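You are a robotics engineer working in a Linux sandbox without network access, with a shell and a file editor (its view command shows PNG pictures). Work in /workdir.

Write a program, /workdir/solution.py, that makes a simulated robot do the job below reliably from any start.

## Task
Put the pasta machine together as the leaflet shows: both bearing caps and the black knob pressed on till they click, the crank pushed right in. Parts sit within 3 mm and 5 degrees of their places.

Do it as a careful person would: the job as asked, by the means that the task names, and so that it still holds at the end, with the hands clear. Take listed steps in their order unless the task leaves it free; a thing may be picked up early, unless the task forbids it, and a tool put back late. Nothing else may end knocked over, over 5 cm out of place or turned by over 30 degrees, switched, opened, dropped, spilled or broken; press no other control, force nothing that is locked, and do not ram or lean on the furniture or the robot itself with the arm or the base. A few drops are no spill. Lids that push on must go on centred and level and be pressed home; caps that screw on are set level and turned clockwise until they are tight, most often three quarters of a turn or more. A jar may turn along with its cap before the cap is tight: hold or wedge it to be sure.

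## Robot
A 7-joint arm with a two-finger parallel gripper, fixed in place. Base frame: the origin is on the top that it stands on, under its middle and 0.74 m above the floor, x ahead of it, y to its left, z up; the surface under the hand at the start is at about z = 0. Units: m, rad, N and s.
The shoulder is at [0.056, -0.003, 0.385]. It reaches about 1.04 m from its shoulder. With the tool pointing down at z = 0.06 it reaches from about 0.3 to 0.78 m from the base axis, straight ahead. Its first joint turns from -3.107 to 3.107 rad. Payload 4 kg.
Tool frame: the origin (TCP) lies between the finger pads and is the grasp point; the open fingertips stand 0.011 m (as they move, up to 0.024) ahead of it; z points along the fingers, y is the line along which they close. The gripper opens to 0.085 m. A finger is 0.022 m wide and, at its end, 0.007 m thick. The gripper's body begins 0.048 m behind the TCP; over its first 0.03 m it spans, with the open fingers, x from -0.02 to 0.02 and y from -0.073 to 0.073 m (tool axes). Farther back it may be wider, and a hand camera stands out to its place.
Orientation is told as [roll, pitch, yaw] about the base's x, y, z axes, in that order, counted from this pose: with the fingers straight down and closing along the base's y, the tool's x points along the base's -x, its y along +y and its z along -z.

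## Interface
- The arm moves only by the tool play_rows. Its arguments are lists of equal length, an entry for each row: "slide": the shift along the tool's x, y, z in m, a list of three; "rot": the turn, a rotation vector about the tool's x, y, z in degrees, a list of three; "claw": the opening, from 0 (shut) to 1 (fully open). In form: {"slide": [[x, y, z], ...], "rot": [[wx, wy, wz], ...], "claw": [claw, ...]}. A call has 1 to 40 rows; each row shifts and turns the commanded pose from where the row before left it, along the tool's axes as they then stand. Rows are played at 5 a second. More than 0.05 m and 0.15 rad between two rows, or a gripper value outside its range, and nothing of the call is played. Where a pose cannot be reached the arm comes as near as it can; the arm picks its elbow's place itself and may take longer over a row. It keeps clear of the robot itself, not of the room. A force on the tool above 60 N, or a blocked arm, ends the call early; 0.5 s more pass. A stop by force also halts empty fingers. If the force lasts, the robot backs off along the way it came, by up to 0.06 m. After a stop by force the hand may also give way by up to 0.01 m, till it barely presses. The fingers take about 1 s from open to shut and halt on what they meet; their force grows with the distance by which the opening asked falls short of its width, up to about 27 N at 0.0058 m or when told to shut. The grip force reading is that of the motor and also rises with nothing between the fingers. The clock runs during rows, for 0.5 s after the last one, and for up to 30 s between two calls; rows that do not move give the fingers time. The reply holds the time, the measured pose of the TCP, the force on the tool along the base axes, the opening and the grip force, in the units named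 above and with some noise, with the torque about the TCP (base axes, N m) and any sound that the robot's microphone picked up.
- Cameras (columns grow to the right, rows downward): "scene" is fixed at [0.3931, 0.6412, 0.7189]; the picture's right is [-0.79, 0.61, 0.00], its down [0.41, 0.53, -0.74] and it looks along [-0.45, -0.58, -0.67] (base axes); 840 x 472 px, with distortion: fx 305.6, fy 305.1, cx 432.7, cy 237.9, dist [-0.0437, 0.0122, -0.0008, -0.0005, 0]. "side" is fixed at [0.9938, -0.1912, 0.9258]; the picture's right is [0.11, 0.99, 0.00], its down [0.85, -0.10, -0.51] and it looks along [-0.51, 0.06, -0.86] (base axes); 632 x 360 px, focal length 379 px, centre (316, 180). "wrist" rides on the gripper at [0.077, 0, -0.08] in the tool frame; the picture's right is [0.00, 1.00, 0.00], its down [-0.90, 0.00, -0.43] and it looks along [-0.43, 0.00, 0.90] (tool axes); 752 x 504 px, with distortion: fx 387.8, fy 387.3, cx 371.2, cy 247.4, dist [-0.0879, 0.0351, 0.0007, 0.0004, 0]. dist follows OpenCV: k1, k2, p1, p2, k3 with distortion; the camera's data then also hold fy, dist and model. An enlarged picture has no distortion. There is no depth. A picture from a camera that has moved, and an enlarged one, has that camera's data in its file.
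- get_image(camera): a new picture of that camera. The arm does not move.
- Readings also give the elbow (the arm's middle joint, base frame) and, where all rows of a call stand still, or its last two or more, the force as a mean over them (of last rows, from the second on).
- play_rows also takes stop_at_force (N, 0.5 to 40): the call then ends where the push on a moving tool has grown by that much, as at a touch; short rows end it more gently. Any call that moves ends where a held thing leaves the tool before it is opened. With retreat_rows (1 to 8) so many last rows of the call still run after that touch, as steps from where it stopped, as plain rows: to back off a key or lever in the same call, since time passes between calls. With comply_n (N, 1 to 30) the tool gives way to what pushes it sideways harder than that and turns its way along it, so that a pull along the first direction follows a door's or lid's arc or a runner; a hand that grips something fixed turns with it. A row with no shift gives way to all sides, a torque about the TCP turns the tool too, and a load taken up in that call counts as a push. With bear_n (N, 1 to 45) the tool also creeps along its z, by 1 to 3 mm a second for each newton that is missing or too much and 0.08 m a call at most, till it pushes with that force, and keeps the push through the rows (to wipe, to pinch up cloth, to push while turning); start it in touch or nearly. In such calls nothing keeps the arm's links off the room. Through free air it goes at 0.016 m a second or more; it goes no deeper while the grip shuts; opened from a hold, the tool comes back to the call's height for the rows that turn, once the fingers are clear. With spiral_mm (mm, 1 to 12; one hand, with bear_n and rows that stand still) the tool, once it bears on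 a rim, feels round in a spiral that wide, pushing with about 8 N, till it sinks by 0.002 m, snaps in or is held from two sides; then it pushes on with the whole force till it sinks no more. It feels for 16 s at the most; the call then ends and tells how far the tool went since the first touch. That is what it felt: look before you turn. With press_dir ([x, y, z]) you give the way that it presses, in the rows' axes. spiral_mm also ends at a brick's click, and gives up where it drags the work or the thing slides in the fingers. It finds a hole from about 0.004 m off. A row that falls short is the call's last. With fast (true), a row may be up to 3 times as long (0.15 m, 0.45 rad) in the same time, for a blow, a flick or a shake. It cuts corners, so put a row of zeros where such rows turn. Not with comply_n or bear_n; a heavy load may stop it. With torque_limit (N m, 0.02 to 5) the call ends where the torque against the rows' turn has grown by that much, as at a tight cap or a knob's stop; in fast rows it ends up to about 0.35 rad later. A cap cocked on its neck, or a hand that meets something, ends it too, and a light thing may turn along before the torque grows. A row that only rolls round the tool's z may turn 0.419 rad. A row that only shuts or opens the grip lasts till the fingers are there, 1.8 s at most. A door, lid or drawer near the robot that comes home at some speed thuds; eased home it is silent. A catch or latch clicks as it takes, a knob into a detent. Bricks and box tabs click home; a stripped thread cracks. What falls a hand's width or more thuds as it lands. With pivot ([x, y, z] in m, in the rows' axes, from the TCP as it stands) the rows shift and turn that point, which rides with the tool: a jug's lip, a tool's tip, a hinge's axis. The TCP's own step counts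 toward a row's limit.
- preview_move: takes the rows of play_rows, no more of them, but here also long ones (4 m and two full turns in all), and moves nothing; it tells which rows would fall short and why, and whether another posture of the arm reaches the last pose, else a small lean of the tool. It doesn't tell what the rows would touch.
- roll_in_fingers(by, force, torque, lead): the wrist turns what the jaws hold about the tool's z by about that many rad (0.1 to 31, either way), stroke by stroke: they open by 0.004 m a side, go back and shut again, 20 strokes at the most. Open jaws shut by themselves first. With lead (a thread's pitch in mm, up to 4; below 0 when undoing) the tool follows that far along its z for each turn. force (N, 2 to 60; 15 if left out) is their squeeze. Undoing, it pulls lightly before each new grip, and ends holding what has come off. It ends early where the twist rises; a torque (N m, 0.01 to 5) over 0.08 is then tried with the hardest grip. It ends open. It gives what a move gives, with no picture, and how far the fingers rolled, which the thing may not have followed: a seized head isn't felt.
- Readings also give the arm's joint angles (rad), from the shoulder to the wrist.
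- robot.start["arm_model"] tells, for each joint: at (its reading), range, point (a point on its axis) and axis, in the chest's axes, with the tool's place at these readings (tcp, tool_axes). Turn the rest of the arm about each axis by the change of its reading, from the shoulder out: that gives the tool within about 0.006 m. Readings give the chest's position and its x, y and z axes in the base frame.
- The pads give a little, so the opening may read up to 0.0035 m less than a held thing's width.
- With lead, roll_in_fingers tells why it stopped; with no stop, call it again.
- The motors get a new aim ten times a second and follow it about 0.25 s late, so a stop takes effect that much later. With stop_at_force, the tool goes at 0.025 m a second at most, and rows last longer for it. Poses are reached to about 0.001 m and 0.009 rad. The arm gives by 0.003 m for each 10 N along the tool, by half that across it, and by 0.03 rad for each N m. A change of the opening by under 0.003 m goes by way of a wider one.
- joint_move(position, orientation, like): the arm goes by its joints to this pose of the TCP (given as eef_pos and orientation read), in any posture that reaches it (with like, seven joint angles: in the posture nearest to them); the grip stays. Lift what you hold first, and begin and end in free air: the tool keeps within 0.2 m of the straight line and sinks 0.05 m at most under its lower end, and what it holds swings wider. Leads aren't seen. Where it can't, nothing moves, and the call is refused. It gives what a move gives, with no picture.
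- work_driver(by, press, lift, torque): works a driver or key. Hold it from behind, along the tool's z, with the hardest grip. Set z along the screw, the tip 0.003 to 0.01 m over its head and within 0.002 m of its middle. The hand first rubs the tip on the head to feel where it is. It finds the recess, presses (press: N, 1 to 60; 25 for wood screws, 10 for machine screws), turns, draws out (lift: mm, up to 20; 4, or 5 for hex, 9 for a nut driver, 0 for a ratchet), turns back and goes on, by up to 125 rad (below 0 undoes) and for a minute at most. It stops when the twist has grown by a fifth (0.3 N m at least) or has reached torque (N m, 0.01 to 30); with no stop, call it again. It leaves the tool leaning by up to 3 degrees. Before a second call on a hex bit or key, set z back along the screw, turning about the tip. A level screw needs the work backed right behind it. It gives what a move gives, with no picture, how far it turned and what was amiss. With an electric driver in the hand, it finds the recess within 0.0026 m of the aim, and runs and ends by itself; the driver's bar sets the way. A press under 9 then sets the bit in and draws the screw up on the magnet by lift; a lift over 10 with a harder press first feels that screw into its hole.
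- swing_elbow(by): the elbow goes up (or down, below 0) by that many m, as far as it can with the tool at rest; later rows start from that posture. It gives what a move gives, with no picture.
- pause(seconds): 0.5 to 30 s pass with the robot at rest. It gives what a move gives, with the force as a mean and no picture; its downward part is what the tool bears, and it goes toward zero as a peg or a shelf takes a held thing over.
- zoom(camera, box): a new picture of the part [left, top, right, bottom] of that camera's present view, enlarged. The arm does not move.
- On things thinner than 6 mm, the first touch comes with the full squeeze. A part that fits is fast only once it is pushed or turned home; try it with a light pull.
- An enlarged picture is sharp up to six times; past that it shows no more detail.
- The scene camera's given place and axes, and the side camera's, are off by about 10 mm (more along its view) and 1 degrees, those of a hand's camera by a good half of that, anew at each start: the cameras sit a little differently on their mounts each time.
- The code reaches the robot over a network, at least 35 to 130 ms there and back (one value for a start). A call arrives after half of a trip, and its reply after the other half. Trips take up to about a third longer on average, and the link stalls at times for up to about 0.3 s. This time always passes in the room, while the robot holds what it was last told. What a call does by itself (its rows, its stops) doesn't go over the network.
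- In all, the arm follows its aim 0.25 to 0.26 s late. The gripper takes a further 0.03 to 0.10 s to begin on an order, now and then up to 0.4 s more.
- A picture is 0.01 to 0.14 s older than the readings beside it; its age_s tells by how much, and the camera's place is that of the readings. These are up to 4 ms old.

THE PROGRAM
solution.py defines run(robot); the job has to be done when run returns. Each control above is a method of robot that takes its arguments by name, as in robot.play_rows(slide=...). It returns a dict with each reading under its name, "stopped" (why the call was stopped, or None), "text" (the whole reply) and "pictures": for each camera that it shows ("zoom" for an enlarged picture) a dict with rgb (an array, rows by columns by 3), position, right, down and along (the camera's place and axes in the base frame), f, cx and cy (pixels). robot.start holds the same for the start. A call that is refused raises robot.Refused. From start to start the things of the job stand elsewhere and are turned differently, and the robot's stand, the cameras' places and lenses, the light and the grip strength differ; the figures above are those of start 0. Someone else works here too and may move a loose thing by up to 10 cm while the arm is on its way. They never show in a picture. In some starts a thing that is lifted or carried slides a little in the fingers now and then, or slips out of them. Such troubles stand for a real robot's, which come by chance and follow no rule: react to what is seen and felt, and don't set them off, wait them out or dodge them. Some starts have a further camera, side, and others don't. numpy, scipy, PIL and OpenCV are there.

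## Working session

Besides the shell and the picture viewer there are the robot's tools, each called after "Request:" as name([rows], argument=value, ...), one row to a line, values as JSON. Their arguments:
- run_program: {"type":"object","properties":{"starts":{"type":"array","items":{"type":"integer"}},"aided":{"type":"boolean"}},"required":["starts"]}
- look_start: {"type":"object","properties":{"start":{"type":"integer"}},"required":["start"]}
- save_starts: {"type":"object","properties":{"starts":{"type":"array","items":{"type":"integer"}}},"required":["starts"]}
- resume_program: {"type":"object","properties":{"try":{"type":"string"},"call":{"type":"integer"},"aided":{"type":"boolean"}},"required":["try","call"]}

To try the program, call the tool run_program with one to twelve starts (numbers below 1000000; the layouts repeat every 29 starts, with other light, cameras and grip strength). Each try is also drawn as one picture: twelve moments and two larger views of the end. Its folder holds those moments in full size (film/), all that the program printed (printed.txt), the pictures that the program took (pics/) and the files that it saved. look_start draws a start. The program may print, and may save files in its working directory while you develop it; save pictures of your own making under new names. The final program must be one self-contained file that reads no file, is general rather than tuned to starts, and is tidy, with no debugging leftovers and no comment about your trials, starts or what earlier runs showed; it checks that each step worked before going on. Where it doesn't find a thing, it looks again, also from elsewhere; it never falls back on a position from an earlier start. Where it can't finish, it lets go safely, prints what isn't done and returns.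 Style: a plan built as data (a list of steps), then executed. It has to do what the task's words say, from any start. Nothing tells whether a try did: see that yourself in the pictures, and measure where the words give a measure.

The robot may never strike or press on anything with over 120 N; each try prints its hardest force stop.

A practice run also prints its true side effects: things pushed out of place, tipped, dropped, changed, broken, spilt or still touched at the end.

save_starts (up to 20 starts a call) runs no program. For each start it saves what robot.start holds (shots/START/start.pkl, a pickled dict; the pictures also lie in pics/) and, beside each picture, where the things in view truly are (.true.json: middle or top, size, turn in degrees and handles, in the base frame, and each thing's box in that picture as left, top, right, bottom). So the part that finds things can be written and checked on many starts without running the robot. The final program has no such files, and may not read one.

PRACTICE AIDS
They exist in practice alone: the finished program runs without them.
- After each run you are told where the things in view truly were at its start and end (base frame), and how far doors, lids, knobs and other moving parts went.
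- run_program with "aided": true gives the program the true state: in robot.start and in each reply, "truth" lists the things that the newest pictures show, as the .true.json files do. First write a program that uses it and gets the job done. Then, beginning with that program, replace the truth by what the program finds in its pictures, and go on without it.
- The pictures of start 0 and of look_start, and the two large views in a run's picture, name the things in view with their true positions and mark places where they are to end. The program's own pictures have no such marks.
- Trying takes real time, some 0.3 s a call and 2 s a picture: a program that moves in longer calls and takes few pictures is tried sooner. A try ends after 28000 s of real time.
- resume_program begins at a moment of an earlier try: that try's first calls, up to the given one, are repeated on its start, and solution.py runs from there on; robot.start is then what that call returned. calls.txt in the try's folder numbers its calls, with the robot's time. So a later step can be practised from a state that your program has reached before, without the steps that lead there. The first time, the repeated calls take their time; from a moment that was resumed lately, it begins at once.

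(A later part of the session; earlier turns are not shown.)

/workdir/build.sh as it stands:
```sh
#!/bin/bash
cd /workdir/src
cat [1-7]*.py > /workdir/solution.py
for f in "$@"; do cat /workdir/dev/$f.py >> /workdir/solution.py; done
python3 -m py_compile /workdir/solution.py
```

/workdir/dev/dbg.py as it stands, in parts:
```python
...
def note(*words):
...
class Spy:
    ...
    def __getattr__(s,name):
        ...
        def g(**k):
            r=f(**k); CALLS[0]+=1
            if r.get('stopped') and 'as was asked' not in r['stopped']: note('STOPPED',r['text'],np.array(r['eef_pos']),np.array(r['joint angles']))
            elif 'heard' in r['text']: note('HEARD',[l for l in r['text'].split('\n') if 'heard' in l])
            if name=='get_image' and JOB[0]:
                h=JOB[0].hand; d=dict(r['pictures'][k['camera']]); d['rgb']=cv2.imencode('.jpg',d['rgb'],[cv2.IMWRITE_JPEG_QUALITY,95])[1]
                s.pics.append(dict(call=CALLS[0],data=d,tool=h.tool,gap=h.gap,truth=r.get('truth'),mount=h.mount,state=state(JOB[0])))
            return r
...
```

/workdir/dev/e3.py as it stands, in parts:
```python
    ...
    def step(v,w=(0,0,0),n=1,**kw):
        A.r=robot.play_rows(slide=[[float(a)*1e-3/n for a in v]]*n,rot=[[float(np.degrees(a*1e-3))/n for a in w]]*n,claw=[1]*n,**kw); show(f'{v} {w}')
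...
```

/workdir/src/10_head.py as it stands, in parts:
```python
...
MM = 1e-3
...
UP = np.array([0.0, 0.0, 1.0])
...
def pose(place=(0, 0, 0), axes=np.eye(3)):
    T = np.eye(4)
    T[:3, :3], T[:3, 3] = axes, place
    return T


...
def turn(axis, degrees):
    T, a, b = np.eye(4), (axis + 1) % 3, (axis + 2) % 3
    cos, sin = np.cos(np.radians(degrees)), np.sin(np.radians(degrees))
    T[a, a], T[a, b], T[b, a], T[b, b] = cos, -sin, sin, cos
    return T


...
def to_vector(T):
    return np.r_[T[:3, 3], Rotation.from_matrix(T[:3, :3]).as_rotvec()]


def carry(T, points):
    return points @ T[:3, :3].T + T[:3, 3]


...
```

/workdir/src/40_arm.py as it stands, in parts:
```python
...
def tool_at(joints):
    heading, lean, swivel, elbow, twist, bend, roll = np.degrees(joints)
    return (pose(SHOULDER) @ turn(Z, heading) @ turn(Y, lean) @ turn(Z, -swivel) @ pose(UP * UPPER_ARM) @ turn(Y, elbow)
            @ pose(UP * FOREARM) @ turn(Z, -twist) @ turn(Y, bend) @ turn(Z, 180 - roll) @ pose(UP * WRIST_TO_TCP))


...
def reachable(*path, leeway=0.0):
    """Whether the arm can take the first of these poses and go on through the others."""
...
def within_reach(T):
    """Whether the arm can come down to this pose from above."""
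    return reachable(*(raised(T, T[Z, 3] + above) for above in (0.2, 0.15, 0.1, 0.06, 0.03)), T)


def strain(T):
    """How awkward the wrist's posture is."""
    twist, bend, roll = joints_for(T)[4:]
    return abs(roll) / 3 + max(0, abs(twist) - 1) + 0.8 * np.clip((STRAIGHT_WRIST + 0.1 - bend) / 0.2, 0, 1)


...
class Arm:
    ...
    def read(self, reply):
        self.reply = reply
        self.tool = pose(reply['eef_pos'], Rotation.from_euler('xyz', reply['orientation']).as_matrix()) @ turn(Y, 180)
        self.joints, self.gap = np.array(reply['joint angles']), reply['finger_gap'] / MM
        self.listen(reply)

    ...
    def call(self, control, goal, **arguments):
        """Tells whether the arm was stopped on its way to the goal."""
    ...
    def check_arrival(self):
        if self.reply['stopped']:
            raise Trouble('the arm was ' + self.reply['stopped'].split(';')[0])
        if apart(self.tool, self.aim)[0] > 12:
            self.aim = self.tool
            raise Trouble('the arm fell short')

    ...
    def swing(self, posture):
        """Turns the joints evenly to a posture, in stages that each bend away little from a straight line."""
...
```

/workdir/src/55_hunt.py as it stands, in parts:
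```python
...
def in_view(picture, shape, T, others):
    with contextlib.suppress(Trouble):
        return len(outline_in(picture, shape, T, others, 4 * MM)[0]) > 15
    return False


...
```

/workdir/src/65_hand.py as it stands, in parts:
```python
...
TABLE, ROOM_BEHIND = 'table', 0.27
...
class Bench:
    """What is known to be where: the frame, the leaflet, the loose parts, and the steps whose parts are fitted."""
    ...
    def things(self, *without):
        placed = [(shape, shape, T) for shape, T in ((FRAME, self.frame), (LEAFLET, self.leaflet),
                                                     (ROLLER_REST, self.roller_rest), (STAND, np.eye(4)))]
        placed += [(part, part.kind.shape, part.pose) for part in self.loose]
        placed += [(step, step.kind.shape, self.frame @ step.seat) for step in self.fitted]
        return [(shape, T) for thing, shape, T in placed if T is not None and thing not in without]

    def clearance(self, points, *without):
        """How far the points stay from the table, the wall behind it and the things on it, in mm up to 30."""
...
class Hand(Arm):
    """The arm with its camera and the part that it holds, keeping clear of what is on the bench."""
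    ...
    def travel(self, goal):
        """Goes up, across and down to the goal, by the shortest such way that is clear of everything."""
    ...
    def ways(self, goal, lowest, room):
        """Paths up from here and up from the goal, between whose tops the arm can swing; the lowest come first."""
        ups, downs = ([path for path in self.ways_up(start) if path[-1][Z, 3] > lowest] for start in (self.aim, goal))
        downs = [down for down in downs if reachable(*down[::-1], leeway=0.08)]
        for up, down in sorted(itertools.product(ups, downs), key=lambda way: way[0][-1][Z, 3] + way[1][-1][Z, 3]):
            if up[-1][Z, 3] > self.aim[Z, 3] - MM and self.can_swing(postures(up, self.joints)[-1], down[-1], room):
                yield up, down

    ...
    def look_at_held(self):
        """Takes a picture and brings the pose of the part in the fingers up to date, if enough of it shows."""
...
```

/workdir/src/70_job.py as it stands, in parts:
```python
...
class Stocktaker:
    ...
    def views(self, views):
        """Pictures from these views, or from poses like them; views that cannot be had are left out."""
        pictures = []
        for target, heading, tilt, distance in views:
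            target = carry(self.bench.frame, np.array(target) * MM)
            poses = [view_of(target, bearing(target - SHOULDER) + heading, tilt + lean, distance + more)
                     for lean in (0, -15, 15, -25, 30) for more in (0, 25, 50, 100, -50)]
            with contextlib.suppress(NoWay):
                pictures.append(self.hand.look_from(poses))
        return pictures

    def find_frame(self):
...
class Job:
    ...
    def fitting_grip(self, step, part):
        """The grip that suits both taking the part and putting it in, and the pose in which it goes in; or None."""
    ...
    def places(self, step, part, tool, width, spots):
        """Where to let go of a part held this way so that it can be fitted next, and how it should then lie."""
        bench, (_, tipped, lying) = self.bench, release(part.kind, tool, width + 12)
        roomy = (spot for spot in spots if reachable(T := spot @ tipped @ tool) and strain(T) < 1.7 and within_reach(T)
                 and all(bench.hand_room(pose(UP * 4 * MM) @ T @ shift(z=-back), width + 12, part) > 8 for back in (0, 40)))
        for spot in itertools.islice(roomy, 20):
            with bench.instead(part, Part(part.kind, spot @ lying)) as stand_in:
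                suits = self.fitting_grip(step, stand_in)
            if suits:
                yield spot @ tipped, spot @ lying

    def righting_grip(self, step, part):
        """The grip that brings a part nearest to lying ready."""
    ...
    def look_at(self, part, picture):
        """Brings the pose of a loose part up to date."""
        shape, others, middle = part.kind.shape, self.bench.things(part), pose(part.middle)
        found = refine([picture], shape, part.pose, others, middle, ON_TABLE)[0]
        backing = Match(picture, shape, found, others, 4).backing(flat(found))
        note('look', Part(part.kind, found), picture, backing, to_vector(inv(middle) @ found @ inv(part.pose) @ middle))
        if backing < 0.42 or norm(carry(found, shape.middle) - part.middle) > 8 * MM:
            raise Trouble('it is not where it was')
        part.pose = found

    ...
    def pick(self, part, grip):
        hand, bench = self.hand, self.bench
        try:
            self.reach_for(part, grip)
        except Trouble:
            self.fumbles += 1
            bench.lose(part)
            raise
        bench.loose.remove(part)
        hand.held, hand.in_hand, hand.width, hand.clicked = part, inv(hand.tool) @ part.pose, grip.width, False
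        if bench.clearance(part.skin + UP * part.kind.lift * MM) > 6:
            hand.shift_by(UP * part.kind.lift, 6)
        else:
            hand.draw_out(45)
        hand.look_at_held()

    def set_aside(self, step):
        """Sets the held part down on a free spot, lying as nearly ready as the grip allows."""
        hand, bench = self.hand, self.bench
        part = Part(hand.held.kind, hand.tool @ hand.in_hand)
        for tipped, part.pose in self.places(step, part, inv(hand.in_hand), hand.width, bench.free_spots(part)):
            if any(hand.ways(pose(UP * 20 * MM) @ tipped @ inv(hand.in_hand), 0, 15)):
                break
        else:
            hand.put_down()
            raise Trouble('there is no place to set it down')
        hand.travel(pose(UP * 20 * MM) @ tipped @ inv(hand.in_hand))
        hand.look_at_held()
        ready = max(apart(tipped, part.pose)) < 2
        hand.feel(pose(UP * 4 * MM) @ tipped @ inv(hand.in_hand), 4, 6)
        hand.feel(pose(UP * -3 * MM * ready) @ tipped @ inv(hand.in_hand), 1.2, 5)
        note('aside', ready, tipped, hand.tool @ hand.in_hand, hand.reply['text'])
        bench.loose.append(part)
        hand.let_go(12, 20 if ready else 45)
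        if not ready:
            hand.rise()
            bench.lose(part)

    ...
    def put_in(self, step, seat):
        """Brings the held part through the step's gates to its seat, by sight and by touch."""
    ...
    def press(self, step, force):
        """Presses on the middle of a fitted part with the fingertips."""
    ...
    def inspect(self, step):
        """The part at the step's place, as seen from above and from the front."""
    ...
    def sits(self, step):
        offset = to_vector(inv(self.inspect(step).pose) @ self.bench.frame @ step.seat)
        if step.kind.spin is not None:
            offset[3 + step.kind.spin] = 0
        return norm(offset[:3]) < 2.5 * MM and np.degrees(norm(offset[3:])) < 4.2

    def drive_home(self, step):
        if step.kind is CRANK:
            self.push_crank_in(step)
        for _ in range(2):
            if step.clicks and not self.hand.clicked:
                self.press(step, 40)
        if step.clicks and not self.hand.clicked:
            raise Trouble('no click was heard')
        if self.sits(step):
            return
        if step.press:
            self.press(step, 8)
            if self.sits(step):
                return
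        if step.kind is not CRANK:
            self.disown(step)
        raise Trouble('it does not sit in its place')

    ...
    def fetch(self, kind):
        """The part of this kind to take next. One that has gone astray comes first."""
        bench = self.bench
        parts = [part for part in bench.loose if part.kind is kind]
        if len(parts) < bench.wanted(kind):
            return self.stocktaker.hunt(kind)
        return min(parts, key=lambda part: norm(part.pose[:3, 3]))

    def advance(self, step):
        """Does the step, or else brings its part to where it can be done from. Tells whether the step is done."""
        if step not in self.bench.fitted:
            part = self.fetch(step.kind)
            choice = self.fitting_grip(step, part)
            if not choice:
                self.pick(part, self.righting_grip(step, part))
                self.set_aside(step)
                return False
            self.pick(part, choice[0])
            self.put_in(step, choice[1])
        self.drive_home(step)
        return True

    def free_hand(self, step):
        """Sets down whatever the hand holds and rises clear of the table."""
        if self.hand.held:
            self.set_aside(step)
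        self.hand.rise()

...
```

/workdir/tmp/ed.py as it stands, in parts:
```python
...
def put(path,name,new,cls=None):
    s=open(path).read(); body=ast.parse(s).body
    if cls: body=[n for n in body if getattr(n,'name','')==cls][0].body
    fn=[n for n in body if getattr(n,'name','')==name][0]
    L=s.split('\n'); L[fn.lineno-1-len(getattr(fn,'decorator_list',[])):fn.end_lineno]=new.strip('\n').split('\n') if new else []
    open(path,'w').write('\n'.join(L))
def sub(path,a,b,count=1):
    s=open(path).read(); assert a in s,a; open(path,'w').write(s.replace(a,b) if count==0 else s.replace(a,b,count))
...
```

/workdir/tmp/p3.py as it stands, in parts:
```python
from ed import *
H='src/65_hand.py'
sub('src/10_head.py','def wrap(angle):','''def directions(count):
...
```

View /workdir/runs/027_start0/film.png

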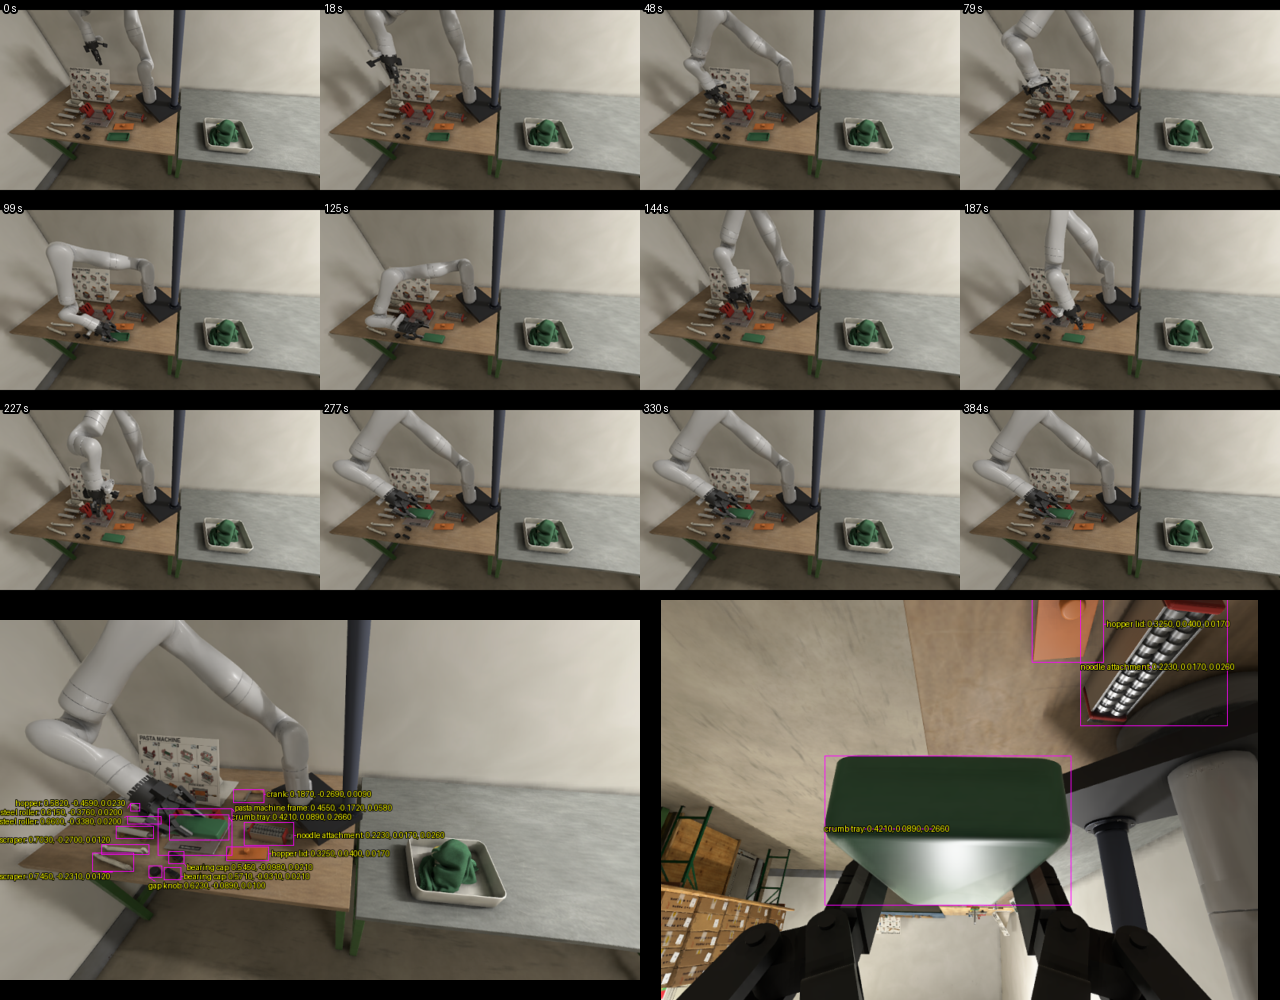

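```bash
cd /workdir && grep -n "righting" runs/027_start0/log.txt | cut -c1-300; awk '$1>=90 && $1<=108' runs/027_start0/log.txt | cut -c1-260 | head -40; cat tmp/off.py
```

```text
31:  32 79s righting crumb tray<[391.53  98.37   0.  ] [  0.     0.   141.57]> 312 21.52 3.51 <[-12.31   0.    24.67] [180.  40. 180.]> 56 9.08 <[59.44  0.   74.61] [180.  65.  -0.]>
65:  91 227s righting crumb tray<[421.76  88.6   19.89] [179.42   0.25 133.52]> 301 21.47 3.51 <[-12.31   0.    -4.67] [  0. -40. 180.]> 56 8.61 <[39.96  0.   65.52] [-0. 65. -0.]>
  90 210s sighting crumb tray<[421.76  88.6   19.89] [179.42   0.25 133.52]> 381.08 0.64 -0.21 #7 #8
  90 210s sighting crumb tray<[421.76  88.56  19.9 ] [-179.32   -0.21  -46.48]> 379.76 0.64 5.16
  90 210s sighting crumb tray<[421.75  88.59  19.89] [179.36   0.24 133.53]> 378.70 0.64 -0.23
  90 210s sighting crumb tray<[421.72  88.61  19.9 ] [-179.33   -0.25  -46.47]> 377.66 0.64 5.16
  91 227s grip 3.69 16.04 <[-1.23  0.   29.04] [180.  -5.   0.]> [ 0.12  0.91  0.    1.99 -0.24  0.3   2.46] [-0.47  0.91  0.    1.87 -0.06  0.44  2.88]
  91 227s righting crumb tray<[421.76  88.6   19.89] [179.42   0.25 133.52]> 301 21.47 3.51 <[-12.31   0.    -4.67] [  0. -40. 180.]> 56 8.61 <[39.96  0.   65.52] [-0. 65. -0.]>
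  91 227s travel 0.30 0.11 [-0.06  0.22 -0.56  2.04  0.36  0.85  1.87] [-0.17  1.02  0.    1.51 -0.42  1.23 -0.36]
  94 240s look crumb tray<[422.31  88.05  19.86] [179.42   0.22 133.6 ]> #9 0.53 [[ 0.54 -0.55 -0.03] [0.01 0.02 0.08]]
  95 241s travel 0.11 0.07 [-0.17  1.02  0.    1.51 -0.42  1.23 -0.36] [-0.15  1.08  0.    1.55 -0.46  1.13 -0.32]
 100 245s look crumb tray<[421.59  88.18  19.73] [179.45   0.23 133.87]> #10 0.84 [[-0.72  0.13 -0.14] [-0.02  0.02  0.27]]
 103 249s closed 55.80 26.30 [0.3, -0.1, 0.6] [[ 0.32 -0.61 -0.72] [-0.08  0.06 -0.2 ]] [-0.14  1.16 -0.02  1.57 -0.46  1.03 -0.3 ]
 105 250s confirm 0.84 [[-0.34 -0.39  0.19] [-0.31 -0.21  0.32]] 0.88 [[-0.46 -0.31  0.13] [-0.61 -0.36  0.38]]
 105 250s held crumb tray<[421.77  88.62  29.66] [-179.83   -0.13  133.97]> #11 0.88 [[-0.46 -0.31  0.13] [-0.61 -0.36  0.38]] 55.80 [0.6, -0.6, -0.3]
 105 250s grip 3.98 16.04 <[-1.23  0.   29.04] [180.  -5.   0.]> [ 0.21  0.9   0.    2.08 -0.33  0.23  2.47] [-0.47  0.91  0.    1.87 -0.06  0.44  2.88]
 105 250s travel 0.07 0.12 [-0.14  1.14 -0.02  1.58 -0.46  1.04 -0.3 ] [-0.16  1.35  0.    1.32 -0.6   1.71  2.9 ]
 106 258s travel 0.21 0.21 [-0.14  1.07 -0.02  1.61 -0.46  1.08 -0.33] [-0.16  1.16  0.    1.42 -0.6   1.78  2.85]
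 107 261s travel 0.28 0.28 [-0.13  0.79 -0.01  1.61 -0.42  1.33 -0.44] [-0.16  1.02  0.    1.46 -0.62  1.87  2.78]
 108 263s TROUBLE there is no clear way 
 108 263s grip 3.98 16.04 <[-1.23  0.   29.04] [180.  -5.   0.]> [ 0.21  0.9   0.    2.08 -0.33  0.23  2.47] [-0.47  0.91  0.    1.87 -0.06  0.44  2.88]
 108 263s travel 0.28 0.10 [-0.13  0.68 -0.01  1.56 -0.41  1.48 -0.51] [-0.16  1.4   0.    1.29 -0.59  1.69  2.91]
 108 263s travel 0.28 0.21 [-0.13  0.68 -0.01  1.56 -0.41  1.48 -0.51] [-0.16  1.16  0.    1.42 -0.6   1.78  2.85]
 108 263s travel 0.28 0.28 [-0.13  0.68 -0.01  1.56 -0.41  1.48 -0.51] [-0.16  1.02  0.    1.46 -0.62  1.87  2.78]
 108 263s TROUBLE there is no clear way 
 108 263s grip 3.98 16.04 <[-1.23  0.   29.04] [180.  -5.   0.]> [ 0.21  0.9   0.    2.08 -0.33  0.23  2.47] [-0.47  0.91  0.    1.87 -0.06  0.44  2.88]
 108 263s travel 0.28 0.10 [-0.13  0.68 -0.01  1.56 -0.41  1.48 -0.51] [-0.16  1.4   0.    1.29 -0.59  1.69  2.91]
 108 263s travel 0.28 0.21 [-0.13  0.68 -0.01  1.56 -0.41  1.48 -0.51] [-0.16  1.16  0.    1.42 -0.6   1.78  2.85]
 108 263s travel 0.28 0.28 [-0.13  0.68 -0.01  1.56 -0.41  1.48 -0.51] [-0.16  1.02  0.    1.46 -0.62  1.87  2.78]
 108 263s TROUBLE there is no clear way 
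 108 263s grip 3.98 16.04 <[-1.23  0.   29.04] [180.  -5.   0.]> [ 0.21  0.9   0.    2.08 -0.33  0.23  2.47] [-0.47  0.91  0.    1.87 -0.06  0.44  2.88]
 108 263s travel 0.28 0.10 [-0.13  0.68 -0.01  1.56 -0.41  1.48 -0.51] [-0.16  1.4   0.    1.29 -0.59  1.69  2.91]
 108 263s travel 0.28 0.21 [-0.13  0.68 -0.01  1.56 -0.41  1.48 -0.51] [-0.16  1.16  0.    1.42 -0.6   1.78  2.85]
 108 263s travel 0.28 0.28 [-0.13  0.68 -0.01  1.56 -0.41  1.48 -0.51] [-0.16  1.02  0.    1.46 -0.62  1.87  2.78]
 108 263s TROUBLE there is no clear way 
 108 263s STEP left bearing cap on till it clicks
 108 263s travel 0.28 0.10 [-0.13  0.68 -0.01  1.56 -0.41  1.48 -0.51] [-0.16  1.4   0.    1.29 -0.59  1.69  2.91]
 108 263s travel 0.28 0.21 [-0.13  0.68 -0.01  1.56 -0.41  1.48 -0.51] [-0.16  1.16  0.    1.42 -0.6   1.78  2.85]
 108 263s travel 0.28 0.28 [-0.13  0.68 -0.01  1.56 -0.41  1.48 -0.51] [-0.16  1.02  0.    1.46 -0.62  1.87  2.78]
 108 263s TROUBLE there is no clear way 
 108 263s travel 0.28 0.10 [-0.13  0.68 -0.01  1.56 -0.41  1.48 -0.51] [-0.16  1.4   0.    1.29 -0.59  1.69  2.91]
 108 263s travel 0.28 0.21 [-0.13  0.68 -0.01  1.56 -0.41  1.48 -0.51] [-0.16  1.16  0.    1.42 -0.6   1.78  2.85]
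import sys,glob,pickle,os; sys.path.insert(0,'/workdir'); sys.path.insert(0,'/workdir/tmp'); os.chdir('/workdir/tmp')
exec(compile(''.join(open(f).read() for f in sorted(glob.glob('/workdir/src/[1-7]*.py')))+open('/workdir/dev/dbg.py').read(),'/workdir/solution.py','exec'))
def folder(run): return '/workdir/runs/%s_start%s'%(run.split('_')[0],run.split('_')[1].replace('start',''))
def load(run):
    d=folder(run); return pickle.load(open(d+'/pics.pkl','rb'))
def pic(e,mount=None):
    d=dict(e['data']); d['rgb']=cv2.imdecode(d['rgb'],1)
    return Picture(d,e['tool'],e['gap'],e['mount'] if mount is None else mount)
def draw(p,things,others=(),text=''):
    im=(255*(p.rgb[:,:,::-1]/255.)**0.7).astype(np.uint8).copy()
    for shape,T in things:
        with contextlib.suppress(Trouble):
            pts,_,_=outline_in(p,shape,T,others,0.002)
            for q in p.project(pts): cv2.circle(im,tuple((q*16).astype(int)),11,(0,255,0),-1,cv2.LINE_AA,4)
    cv2.putText(im,text,(5,20),0,0.6,(0,255,255),2); return im
def sheet(ims,name='a',cols=2,size=(752,504)):
    ims=[cv2.resize(i,size,interpolation=cv2.INTER_AREA) for i in ims]
    while len(ims)%cols: ims.append(ims[0]*0)
    cv2.imwrite('/workdir/tmp/%s.png'%name,np.vstack([np.hstack(ims[i:i+cols]) for i in range(0,len(ims),cols)]))
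class Fake: pass
def offline(st):
    r=Fake(); r.start=pickle.load(open('/workdir/shots/0/start.pkl','rb')); job=Job(r); restore(job,st); return job
```

```bash
cd /workdir && sed -n '106,116p' runs/027_start0/calls.txt | cut -c1-600; grep -h -i "refus" runs/02[67]*/calls.txt | cut -c1-400 | sed 's/^[0-9]* *//' | sort | uniq -c | sort -rn | head
```

```text
106 257.9 s play_rows
107 261.3 s play_rows
108 263.4 s play_rows
```

```bash
cd /workdir && python3 - <<'E'
import re
s=open('dev/dbg.py').read()
s=s.replace("            r=f(**k); CALLS[0]+=1\n","            try: r=f(**k); CALLS[0]+=1\n            except s.Refused as e: note('REFUSED',name,str(e)[:300],np.array(k.get('like',[]))); raise\n")
open('dev/dbg.py','w').write(s)
E
cat > dev/x3.py <<'E'

def _run(robot):
    hand=Hand(robot,Bench()); hand.claw=0.0
    goal=np.array([-0.16,1.02,0,1.46,-0.62,1.87,2.78])
    print(hand.joints)
    for share in (1,0.75,0.5,0.25):
        j=hand.joints+(goal-hand.joints)*share
        try: hand.swing(j); print(share,'ok',hand.joints); 
        except Trouble as e: print(share,j,e)
    for b in (1.7,1.6,1.8,1.87,1.95,2.05):
        j=goal.copy(); j[5]=b
        try: hand.swing(j); print(b,'ok',hand.joints); 
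        except Trouble as e: print(b,j,e)
    print([ (j['range']) for j in robot.start['arm_model']['joints']] if 'arm_model' in robot.start else '')
E
./build.sh dbg x3
```

```text
(no output)
```

Request:
resume_program(try="027_start0", call=108)

```text
start 0: the program ran to its end; ended at 280 s after 10 calls; force stops 0; side effects: mill tray is still touched; picture: runs/028_start0/film.png
truly, at the start (base frame, m): crumb tray middle [0.391, 0.101, 0.01], turned 142.0 degrees; scraper middle [0.745, -0.231, 0.012], turned 124.0 degrees; steel roller middle [0.66, -0.338, 0.02], turned 40.0 degrees; scraper middle [0.703, -0.27, 0.012], turned 138.0 degrees; steel roller middle [0.615, -0.376, 0.02], turned 40.0 degrees; hopper middle [0.582, -0.459, 0.023], turned 129.0 degrees; hopper lid middle [0.325, 0.04, 0.017], turned 143.0 degrees; noodle attachment middle [0.223, 0.017, 0.026], turned 130.0 degrees; crank middle [0.187, -0.269, 0.009], turned 138.0 degrees; bearing cap middle [0.545, -0.098, 0.021], turned -151.0 degrees; bearing cap middle [0.571, -0.031, 0.021], turned -151.0 degrees; gap knob middle [0.623, -0.089, 0.01], turned -47.0 degrees; leaflet middle [0.394, -0.508, 0.133], turned 132.0 degrees; pasta machine frame middle [0.455, -0.172, 0.058], turned 135.0 degrees
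truly, at the end (base frame, m): crumb tray middle [0.354, 0.125, 0.329], turned 133.0 degrees; scraper middle [0.745, -0.231, 0.012], turned 124.0 degrees; steel roller middle [0.66, -0.338, 0.02], turned 40.0 degrees; scraper middle [0.703, -0.27, 0.012], turned 138.0 degrees; steel roller middle [0.615, -0.376, 0.02], turned 40.0 degrees; hopper middle [0.582, -0.459, 0.023], turned 129.0 degrees; hopper lid middle [0.325, 0.04, 0.017], turned 143.0 degrees; noodle attachment middle [0.223, 0.017, 0.026], turned 130.0 degrees; crank middle [0.187, -0.269, 0.009], turned 138.0 degrees; bearing cap middle [0.545, -0.098, 0.021], turned -151.0 degrees; bearing cap middle [0.571, -0.031, 0.021], turned -151.0 degrees; gap knob middle [0.623, -0.089, 0.01], turned -47.0 degrees; pasta machine frame middle [0.455, -0.172, 0.058], turned 135.0 degrees
[-0.13  0.68 -0.    1.56 -0.42  1.49 -0.51]
1 [-0.16  1.02  0.    1.46 -0.62  1.87  2.78] the robot refused: it found no way there; nothing moved
0.75 ok [-0.19  0.94 -0.06  1.49 -0.55  1.75  1.93]
0.5 ok [-0.18  0.98 -0.04  1.47 -0.57  1.81  2.35]
0.25 ok [-0.18  0.99 -0.04  1.47 -0.58  1.83  2.45]
1.7 ok [-0.2   1.02 -0.06  1.46 -0.58  1.68  2.75]
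1.6 ok [-0.19  1.02 -0.05  1.46 -0.59  1.58  2.75]
1.8 ok [-0.19  1.02 -0.05  1.46 -0.59  1.79  2.76]
1.87 ok [-0.2   1.02 -0.07  1.46 -0.59  1.85  2.74]
1.95 ok [-0.2   1.02 -0.06  1.46 -0.59  1.93  2.74]
2.05 ok [-0.28  1.03 -0.21  1.46 -0.56  1.98  2.66]
Traceback (most recent call last):
  File "solution.py", line 1988, in run
    try: _run(spy)
         ~~~~^^^^^
  File "solution.py", line 2004, in _run
    print([ (j['range']) for j in robot.start['arm_model']['joints']] if 'arm_model' in robot.start else '')
                                  ~~~~~~~~~~~~~~~~~~~~~~~~^^^^^^^^^^
KeyError: 'joints'
```

```bash
cd /workdir && grep -v "s find\|s confirm\|s travel" runs/027_start3/log.txt | awk '$1>=30 && $1<=110' | cut -c1-280; echo; grep -v "s find\|s confirm\|s travel" runs/027_start2/log.txt | awk '$1>=200 && $1<=345' | cut -c1-280
```

```text
  31 76s frame 9 <[ 434.8  -180.65    0.08] [  0.01   0.01 134.99]> [[0.63 2.55 4.37] [-0.17  0.8   0.5 ]] 0.55
  31 76s STEP noodle attachment onto the front pins
  32 82s righting noodle attachment<[237.91  -0.26   0.  ] [  0.     0.   133.55]> 848 32.13 2.59 <[-3.33  0.   43.15] [180.  20. 180.]> 48 9.22 <[188.05   0.    52.89] [   0.   45. -180.]>
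  35 94s look noodle attachment<[237.89   2.55   0.04] [  0.03  -0.1  133.03]> #1 0.74 [[0.02 2.78 0.04] [ 0.05  0.09 -0.52]]
  40 99s look noodle attachment<[237.86   2.82   0.03] [  0.07  -0.1  132.96]> #2 0.87 [[-0.01  0.29 -0.01] [-0.03  0.03 -0.07]]
  43 104s closed 48.10 42.10 [-0.7, 0.6, 0.5] [[-0.29 -0.07 -0.03] [-0.04 -0.12  0.01]] [-0.41  0.93 -0.14  2.44 -0.58  0.1   0.07]
  45 105s held noodle attachment<[237.73   2.29  10.03] [  0.36   0.04 132.84]> #3 0.79 [[ 0.01  0.04 -0.12] [-0.28  0.03  0.1 ]] 48.10 [-0.1, -0.5, -4.0]
  50 125s held noodle attachment<[ 538.88 -440.21   73.8 ] [  0.72  44.97 137.12]> #4 0.82 [[ 0.08  0.05 -0.14] [ 0.06 -0.16 -0.06]] 48.10 [-1.1, -0.2, -5.0]
  52 129s aside False <[ 539.61 -439.04   52.99] [  0.69  44.99 137.12]> <[ 539.56 -438.93   53.7 ] [  0.87  44.97 137.29]> 
  53 130s open 60.30 [0.0, -0.2, 0.2] 
  74 169s sighting noodle attachment<[ 539.98 -425.65   29.36] [ 14.16 -18.53 -31.08]> 390.22 0.66 -0.80 #5 #6
  74 169s sighting noodle attachment<[ 539.98 -425.63   29.37] [-14.18  18.51 148.95]> 371.54 0.63 -0.84
  74 169s sighting noodle attachment<[ 539.97 -425.61   29.34] [-14.19  18.47 148.95]> 369.82 0.63 -0.84
  74 169s sighting noodle attachment<[ 540.24 -425.64   30.96] [-14.95  19.73 148.63]> 269.32 0.46 -1.24
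  93 228s sighting noodle attachment<[ 540.09 -425.52   29.58] [-14.31  18.35 148.93]> 790.16 0.60 -1.02 #7 #8
  93 228s sighting noodle attachment<[ 540.08 -425.51   29.57] [-14.31  18.36 148.93]> 785.98 0.59 -1.01
  93 228s sighting noodle attachment<[ 540.07 -425.52   29.57] [ 14.31 -18.38 -31.08]> 781.76 0.59 -1.00
  93 228s sighting noodle attachment<[ 540.08 -425.51   29.55] [-14.32  18.39 148.92]> 770.18 0.58 -1.01
  93 228s righting noodle attachment<[ 540.09 -425.52   29.58] [-14.31  18.35 148.93]> 1432 30.70 2.05 <[-0.    0.   43.74] [180.   0. 180.]> 48 20.48 <[69.58 69.58 61.03] [ 56.6   39.86 -67.91]>
  96 256s look noodle attachment<[ 540.18 -425.39   29.68] [-14.34  18.34 148.98]> #9 0.83 [[0.1  0.11 0.1 ] [0.03 0.01 0.05]]
 101 260s look noodle attachment<[ 540.32 -425.42   29.72] [-14.34  18.39 148.92]> #10 0.71 [[ 0.11 -0.02  0.03] [-0.02 -0.05 -0.06]]
 106 267s closed 48.00 42.40 [-0.5, 0.4, 2.3] [[ 0.6  -0.53 -1.25] [ 0.17 -0.13  0.15]] [-0.93  1.04 -0.02  1.41 -0.63  0.58  0.93]
 107 271s draw out [-0.53 -0.31  0.79] 45 False [0.1, 0.2, -4.7] 27.81
 108 271s held noodle attachment<[ 516.02 -438.53   64.04] [-14.2   18.39 148.94]> #11 0.79 [[-0.1  -0.47 -0.17] [-0.14  0.11 -0.05]] 48.00 [0.1, 0.2, -4.7]
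 108 271s TROUBLE there is no room for the hand 
 108 271s TROUBLE there is no room for the hand 
 108 271s grip 1.32 14.73 <[ 4.25 -0.   52.85] [180. -15. 180.]> [-0.72  0.86  0.    2.09 -0.2  -0.07  0.15] [ 0.01  0.82  0.    1.88  0.76  0.63 -1.42]

 205 536s sighting bearing cap<[507.61  12.42  -0.06] [  -0.09    0.06 -135.47]> 166.84 0.93 -0.09 #21 #22
 205 536s sighting bearing cap<[507.6   12.41  -0.06] [  -0.08    0.03 -135.49]> 164.72 0.92 -0.08
 205 536s sighting bearing cap<[507.38  12.16  43.8 ] [ 179.93    0.86 -135.46]> 70.46 0.31 6.88
 205 536s sighting bearing cap<[507.35  12.21  43.78] [-179.94    0.83 -135.46]> 69.32 0.31 6.86
 220 587s sighting bearing cap<[507.47  12.33   0.01] [-0.14  0.3  44.54]> 281.80 0.96 -0.07 #23 #24
 220 587s sighting bearing cap<[507.49  12.34  -0.  ] [   0.15   -0.23 -135.42]> 281.58 0.96 -0.07
 220 587s sighting bearing cap<[507.49  12.34   0.  ] [   0.15   -0.24 -135.42]> 281.58 0.96 -0.07
 220 587s sighting bearing cap<[507.51  12.37  -0.01] [   0.14   -0.15 -135.43]> 280.60 0.95 -0.07
 220 587s STEP hopper onto the pins of the caps
 221 604s righting hopper<[ 536.76 -457.83    0.  ] [  0.     0.   147.55]> 1884 18.79 1.34 <[ 70.5  -12.1   52.28] [-180.   20.  -90.]> 2.80 10.66 <[  0.  -72.8  26.9] [-90.   0.   0.]>
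 224 612s look hopper<[ 537.47 -458.86    0.  ] [ -0.01   0.02 147.61]> #25 0.86 [[ 0.71 -1.03  0.  ] [-0.   -0.02  0.07]]
 229 617s look hopper<[ 537.07 -458.72    0.01] [  0.01   0.04 147.63]> #26 0.86 [[-0.4   0.16  0.01] [-0.03 -0.01  0.02]]
 234 623s closed 2.60 24.60 [-0.1, -0.5, -0.4] [[ 0.1  -0.08  0.33] [0.01 0.01 0.22]] [-0.58  1.09  0.01  1.34  0.5   0.77  1.22]
 236 624s held hopper<[ 537.01 -458.37    9.96] [  0.02  -0.05 147.42]> #27 0.93 [[ 0.22 -0.04  0.18] [ 0.2  -0.01  0.28]] 2.60 [1.1, 1.2, -1.8]
 238 630s open 14.70 [0.4, -0.3, 2.3] 
 239 632s TROUBLE there is no place to set it down 
 258 674s sighting hopper<[ 535.46 -458.84    0.22] [ -0.03  -0.09 -32.7 ]> 871.36 0.93 5.10 #28 #29
 258 674s sighting hopper<[ 535.45 -458.84    0.21] [ -0.03  -0.09 -32.7 ]> 870.76 0.93 5.10
 258 674s sighting hopper<[ 535.45 -458.84    0.22] [ -0.03  -0.09 -32.7 ]> 869.26 0.93 5.10
 258 674s sighting hopper<[ 535.46 -458.84    0.22] [  0.04   0.08 147.3 ]> 868.76 0.93 5.10
 275 735s sighting hopper<[ 535.2  -459.16   -0.27] [  0.15  -0.12 147.33]> 1285.40 0.84 -0.47 #30 #31
 275 735s sighting hopper<[ 535.19 -459.16   -0.27] [  0.16  -0.11 147.34]> 1282.28 0.83 -0.45
 275 735s sighting hopper<[ 535.2  -459.17   -0.28] [ -0.16   0.11 -32.67]> 1281.86 0.83 -0.46
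 275 735s sighting hopper<[ 535.2  -459.17   -0.28] [ -0.16   0.11 -32.67]> 1281.06 0.83 -0.46
 275 735s righting hopper<[ 535.2  -459.16   -0.27] [  0.15  -0.12 147.33]> 1876 18.79 1.35 <[ 70.5  -12.1   52.28] [-180.   20.  -90.]> 2.80 10.99 <[  0.  -72.8  26.9] [-90.   0.   0.]>
 277 761s look hopper<[ 535.38 -459.25   -0.15] [  0.12  -0.06 147.2 ]> #32 0.85 [[ 0.15 -0.08  0.12] [-0.   -0.06 -0.13]]
 282 767s look hopper<[ 535.15 -459.21   -0.08] [  0.08  -0.01 147.21]> #33 0.88 [[-0.25  0.04  0.07] [ 0.   -0.06  0.02]]
 285 771s closed 2.60 25.30 [0.5, 0.3, 0.3] [[-0.4   0.18 -0.4 ] [-0.01  0.08  0.  ]] [-0.58  1.09  0.02  1.34  0.49  0.77  1.23]
 287 772s held hopper<[ 536.14 -459.8     9.02] [ -0.06  -0.2  147.06]> #34 0.96 [[-0.04  0.27  0.07] [0.11 0.14 0.08]] 2.60 [0.2, -0.8, -0.4]
 289 778s open 14.80 [0.6, -0.3, -0.3] 
 290 780s TROUBLE there is no place to set it down 
 309 822s sighting hopper<[ 536.91 -460.16   -0.07] [ -0.05  -0.1  -32.92]> 806.70 0.86 -0.21 #35 #36
 309 822s sighting hopper<[ 536.92 -460.16   -0.07] [ -0.05  -0.09 -32.92]> 805.20 0.86 -0.20
 309 822s sighting hopper<[ 536.91 -460.16   -0.07] [ -0.05  -0.1  -32.92]> 804.90 0.86 -0.21
 309 822s sighting hopper<[ 536.93 -460.17   -0.08] [  0.05   0.11 147.08]> 801.74 0.86 -0.23
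 326 882s sighting hopper<[ 536.61 -460.35   -0.11] [ -0.06  -0.09 -32.97]> 1408.22 0.91 -0.24 #37 #38
 326 882s sighting hopper<[ 536.6  -460.34   -0.11] [  0.06   0.09 147.03]> 1406.64 0.91 -0.24
 326 882s sighting hopper<[ 536.6  -460.34   -0.11] [ -0.06  -0.09 -32.97]> 1406.22 0.91 -0.24
 326 882s sighting hopper<[ 536.6  -460.34   -0.11] [  0.06   0.09 147.03]> 1405.24 0.91 -0.24
 326 882s righting hopper<[ 536.61 -460.35   -0.11] [ -0.06  -0.09 -32.97]> 1882 18.79 1.34 <[-70.5   12.1   52.28] [180.  20.  90.]> 2.80 13.09 <[-0.  72.8 26.9] [90. -0.  0.]>
 328 911s look hopper<[ 536.76 -460.32   -0.17] [ -0.05  -0.08 -32.96]> #39 0.86 [[ 0.16  0.02 -0.06] [0.01 0.01 0.01]]
 333 916s look hopper<[ 536.63 -460.84   -0.04] [ -0.05  -0.11 -32.89]> #40 0.88 [[-0.15 -0.51  0.13] [-0.01 -0.03  0.08]]
 336 921s closed 3.10 24.80 [0.5, -0.8, 0.0] [[-0.31  0.52 -0.43] [ 0.22  0.05 -0.03]] [-0.59  1.09  0.01  1.33  0.49  0.78  1.23]
 338 922s held hopper<[ 537.08 -460.93    9.6 ] [  0.08   0.05 -32.9 ]> #41 0.94 [[-0.1   0.59  0.08] [ 0.04  0.13 -0.04]] 3.10 [-0.9, -0.6, -0.6]
 338 922s TROUBLE there is no room for the hand 
 338 922s grip 1.31 28.33 <[-0.3   0.   48.46] [180.  -5.   0.]> [-0.78  0.9   0.    1.85  0.    0.31 -0.02] [-0.42  0.57  0.    2.03  0.07  0.46 -0.42]
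 342 938s held hopper<[ 400.32 -334.43   18.71] [ -0.03   0.28 -45.27]> #42 0.97 [[0.   0.06 0.04] [ 0.23  0.12 -0.04]] 3.10 [1.2, 0.5, -0.6]
 344 941s aside True <[ 400.95 -334.86    0.  ] [  0.     0.   -45.29]> <[ 401.37 -334.72   -0.55] [ -0.03   0.18 -45.28]> stopped in row 6: TOUCH
 345 942s open 14.60 [-0.7, 0.7, -0.8] 
```

```bash
cd /workdir && cat tmp/ed.py && cat > tmp/e.py <<'E'
from ed import *
U='src/55_hunt.py'; H='src/65_hand.py'
put(A,'swing','''    def swing(self, posture, halvings=2):
        """Turns the joints evenly to a posture, in stages that each bend away little from a straight line."""
        stages = int(np.abs(posture - self.joints) @ [0.7, 0.5, 0.5, 0.5, 0.8, 0.8, 0]) + 1
        for joints in np.linspace(self.joints, posture, stages + 1)[1:]:
            T = tool_at(joints)
            angles = Rotation.from_matrix((T @ turn(Y, 180))[:3, :3]).as_euler('xyz')
            try:
                self.call('joint_move', T, position=T[:3, 3].tolist(), orientation=angles.tolist(), like=joints.tolist())
            except NoWay:
                if not halvings:
                    raise
                self.swing((self.joints + joints) / 2, halvings - 1)
                self.swing(joints, halvings - 1)
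            self.check_arrival()
''','Arm')
sub(J,'''        roomy = (spot for spot in spots if reachable(T := spot @ tipped @ tool) and strain(T) < 1.7 and within_reach(T)
''','''        roomy = (spot for spot in spots if reachable(T := spot @ tipped @ tool) and strain(T) < 1.7 and within_reach(T)
                 and bench.clearance(carry(spot @ tipped, part.kind.shape.skin), part, TABLE) > 8
''')
sub(J,'''            if any(hand.ways(pose(UP * 20 * MM) @ tipped @ inv(hand.in_hand), 0, 15)):
                break
''','''            with contextlib.suppress(NoWay):
                hand.travel(pose(UP * 20 * MM) @ tipped @ inv(hand.in_hand))
                break
''')
sub(J,'''        hand.travel(pose(UP * 20 * MM) @ tipped @ inv(hand.in_hand))
        hand.look_at_held()
''','''        hand.look_at_held()
''')
sub(J,'''        """Brings the pose of a loose part up to date."""
        shape, others, middle = part.kind.shape, self.bench.things(part), pose(part.middle)
''','''        """Brings the pose of a loose part up to date, unless other things hide it."""
        shape, others, middle = part.kind.shape, self.bench.things(part), pose(part.middle)
        if not in_view(picture, shape, part.pose, others):
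            return
''')
put(J,'sits','''    def sits(self, step, part):
        """Whether the part is in the step's place."""
        offsets = np.array([to_vector(inv(part.pose @ turn(Z, twin)) @ self.bench.frame @ step.seat) for twin in step.kind.twins])
        if step.kind.spin is not None:
            offsets[:, 3 + step.kind.spin] = 0
        return np.any((norm(offsets[:, :3], axis=1) < 2.5 * MM) & (np.degrees(norm(offsets[:, 3:], axis=1)) < 4.2))
''','Job')
sub(J,'''        if self.sits(step):
            return
        if step.press:
            self.press(step, 8)
            if self.sits(step):
''','''        if self.sits(step, self.inspect(step)):
            return
        if step.press:
            self.press(step, 8)
            if self.sits(step, self.inspect(step)):
''')
put(J,'advance','''    def advance(self, step):
        """Does the step, or else brings its part to where it can be done from. Tells whether the step is done."""
        bench = self.bench
        if step not in bench.fitted:
            part = self.fetch(step.kind)
            if self.sits(step, part):
                bench.loose.remove(part)
                bench.fitted.append(step)
                self.hand.clicked = False
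            elif choice := self.fitting_grip(step, part):
                self.pick(part, choice[0])
                self.put_in(step, choice[1])
            else:
                self.pick(part, self.righting_grip(step, part))
                self.set_aside(step)
                return False
        self.drive_home(step)
        return True
''','Job')
E
cd /workdir && PYTHONPATH=tmp python3 tmp/e.py && ./build.sh dbg && grep -n "def advance" -A22 src/70_job.py | head -30
```

```text
import ast,os
os.chdir('/workdir')
def put(path,name,new,cls=None):
    s=open(path).read(); body=ast.parse(s).body
    if cls: body=[n for n in body if getattr(n,'name','')==cls][0].body
    fn=[n for n in body if getattr(n,'name','')==name][0]
    L=s.split('\n'); L[fn.lineno-1-len(getattr(fn,'decorator_list',[])):fn.end_lineno]=new.strip('\n').split('\n') if new else []
    open(path,'w').write('\n'.join(L))
def sub(path,a,b,count=1):
    s=open(path).read(); assert a in s,a; open(path,'w').write(s.replace(a,b) if count==0 else s.replace(a,b,count))
S,V,A,F,P,J=['src/%s.py'%n for n in ('20_shapes','30_vision','40_arm','50_find','60_plan','70_job')]
476:    def advance(self, step):
477-        """Does the step, or else brings its part to where it can be done from. Tells whether the step is done."""
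478-        bench = self.bench
479-        if step not in bench.fitted:
480-            part = self.fetch(step.kind)
481-            if self.sits(step, part):
482-                bench.loose.remove(part)
483-                bench.fitted.append(step)
484-                self.hand.clicked = False
485-            elif choice := self.fitting_grip(step, part):
486-                self.pick(part, choice[0])
487-                self.put_in(step, choice[1])
488-            else:
489-                self.pick(part, self.righting_grip(step, part))
490-                self.set_aside(step)
491-                return False
492-        self.drive_home(step)
493-        return True
494-
495-    def free_hand(self, step):
496-        """Sets down whatever the hand holds and rises clear of the table."""
497-        if self.hand.held:
498-            self.set_aside(step)
```

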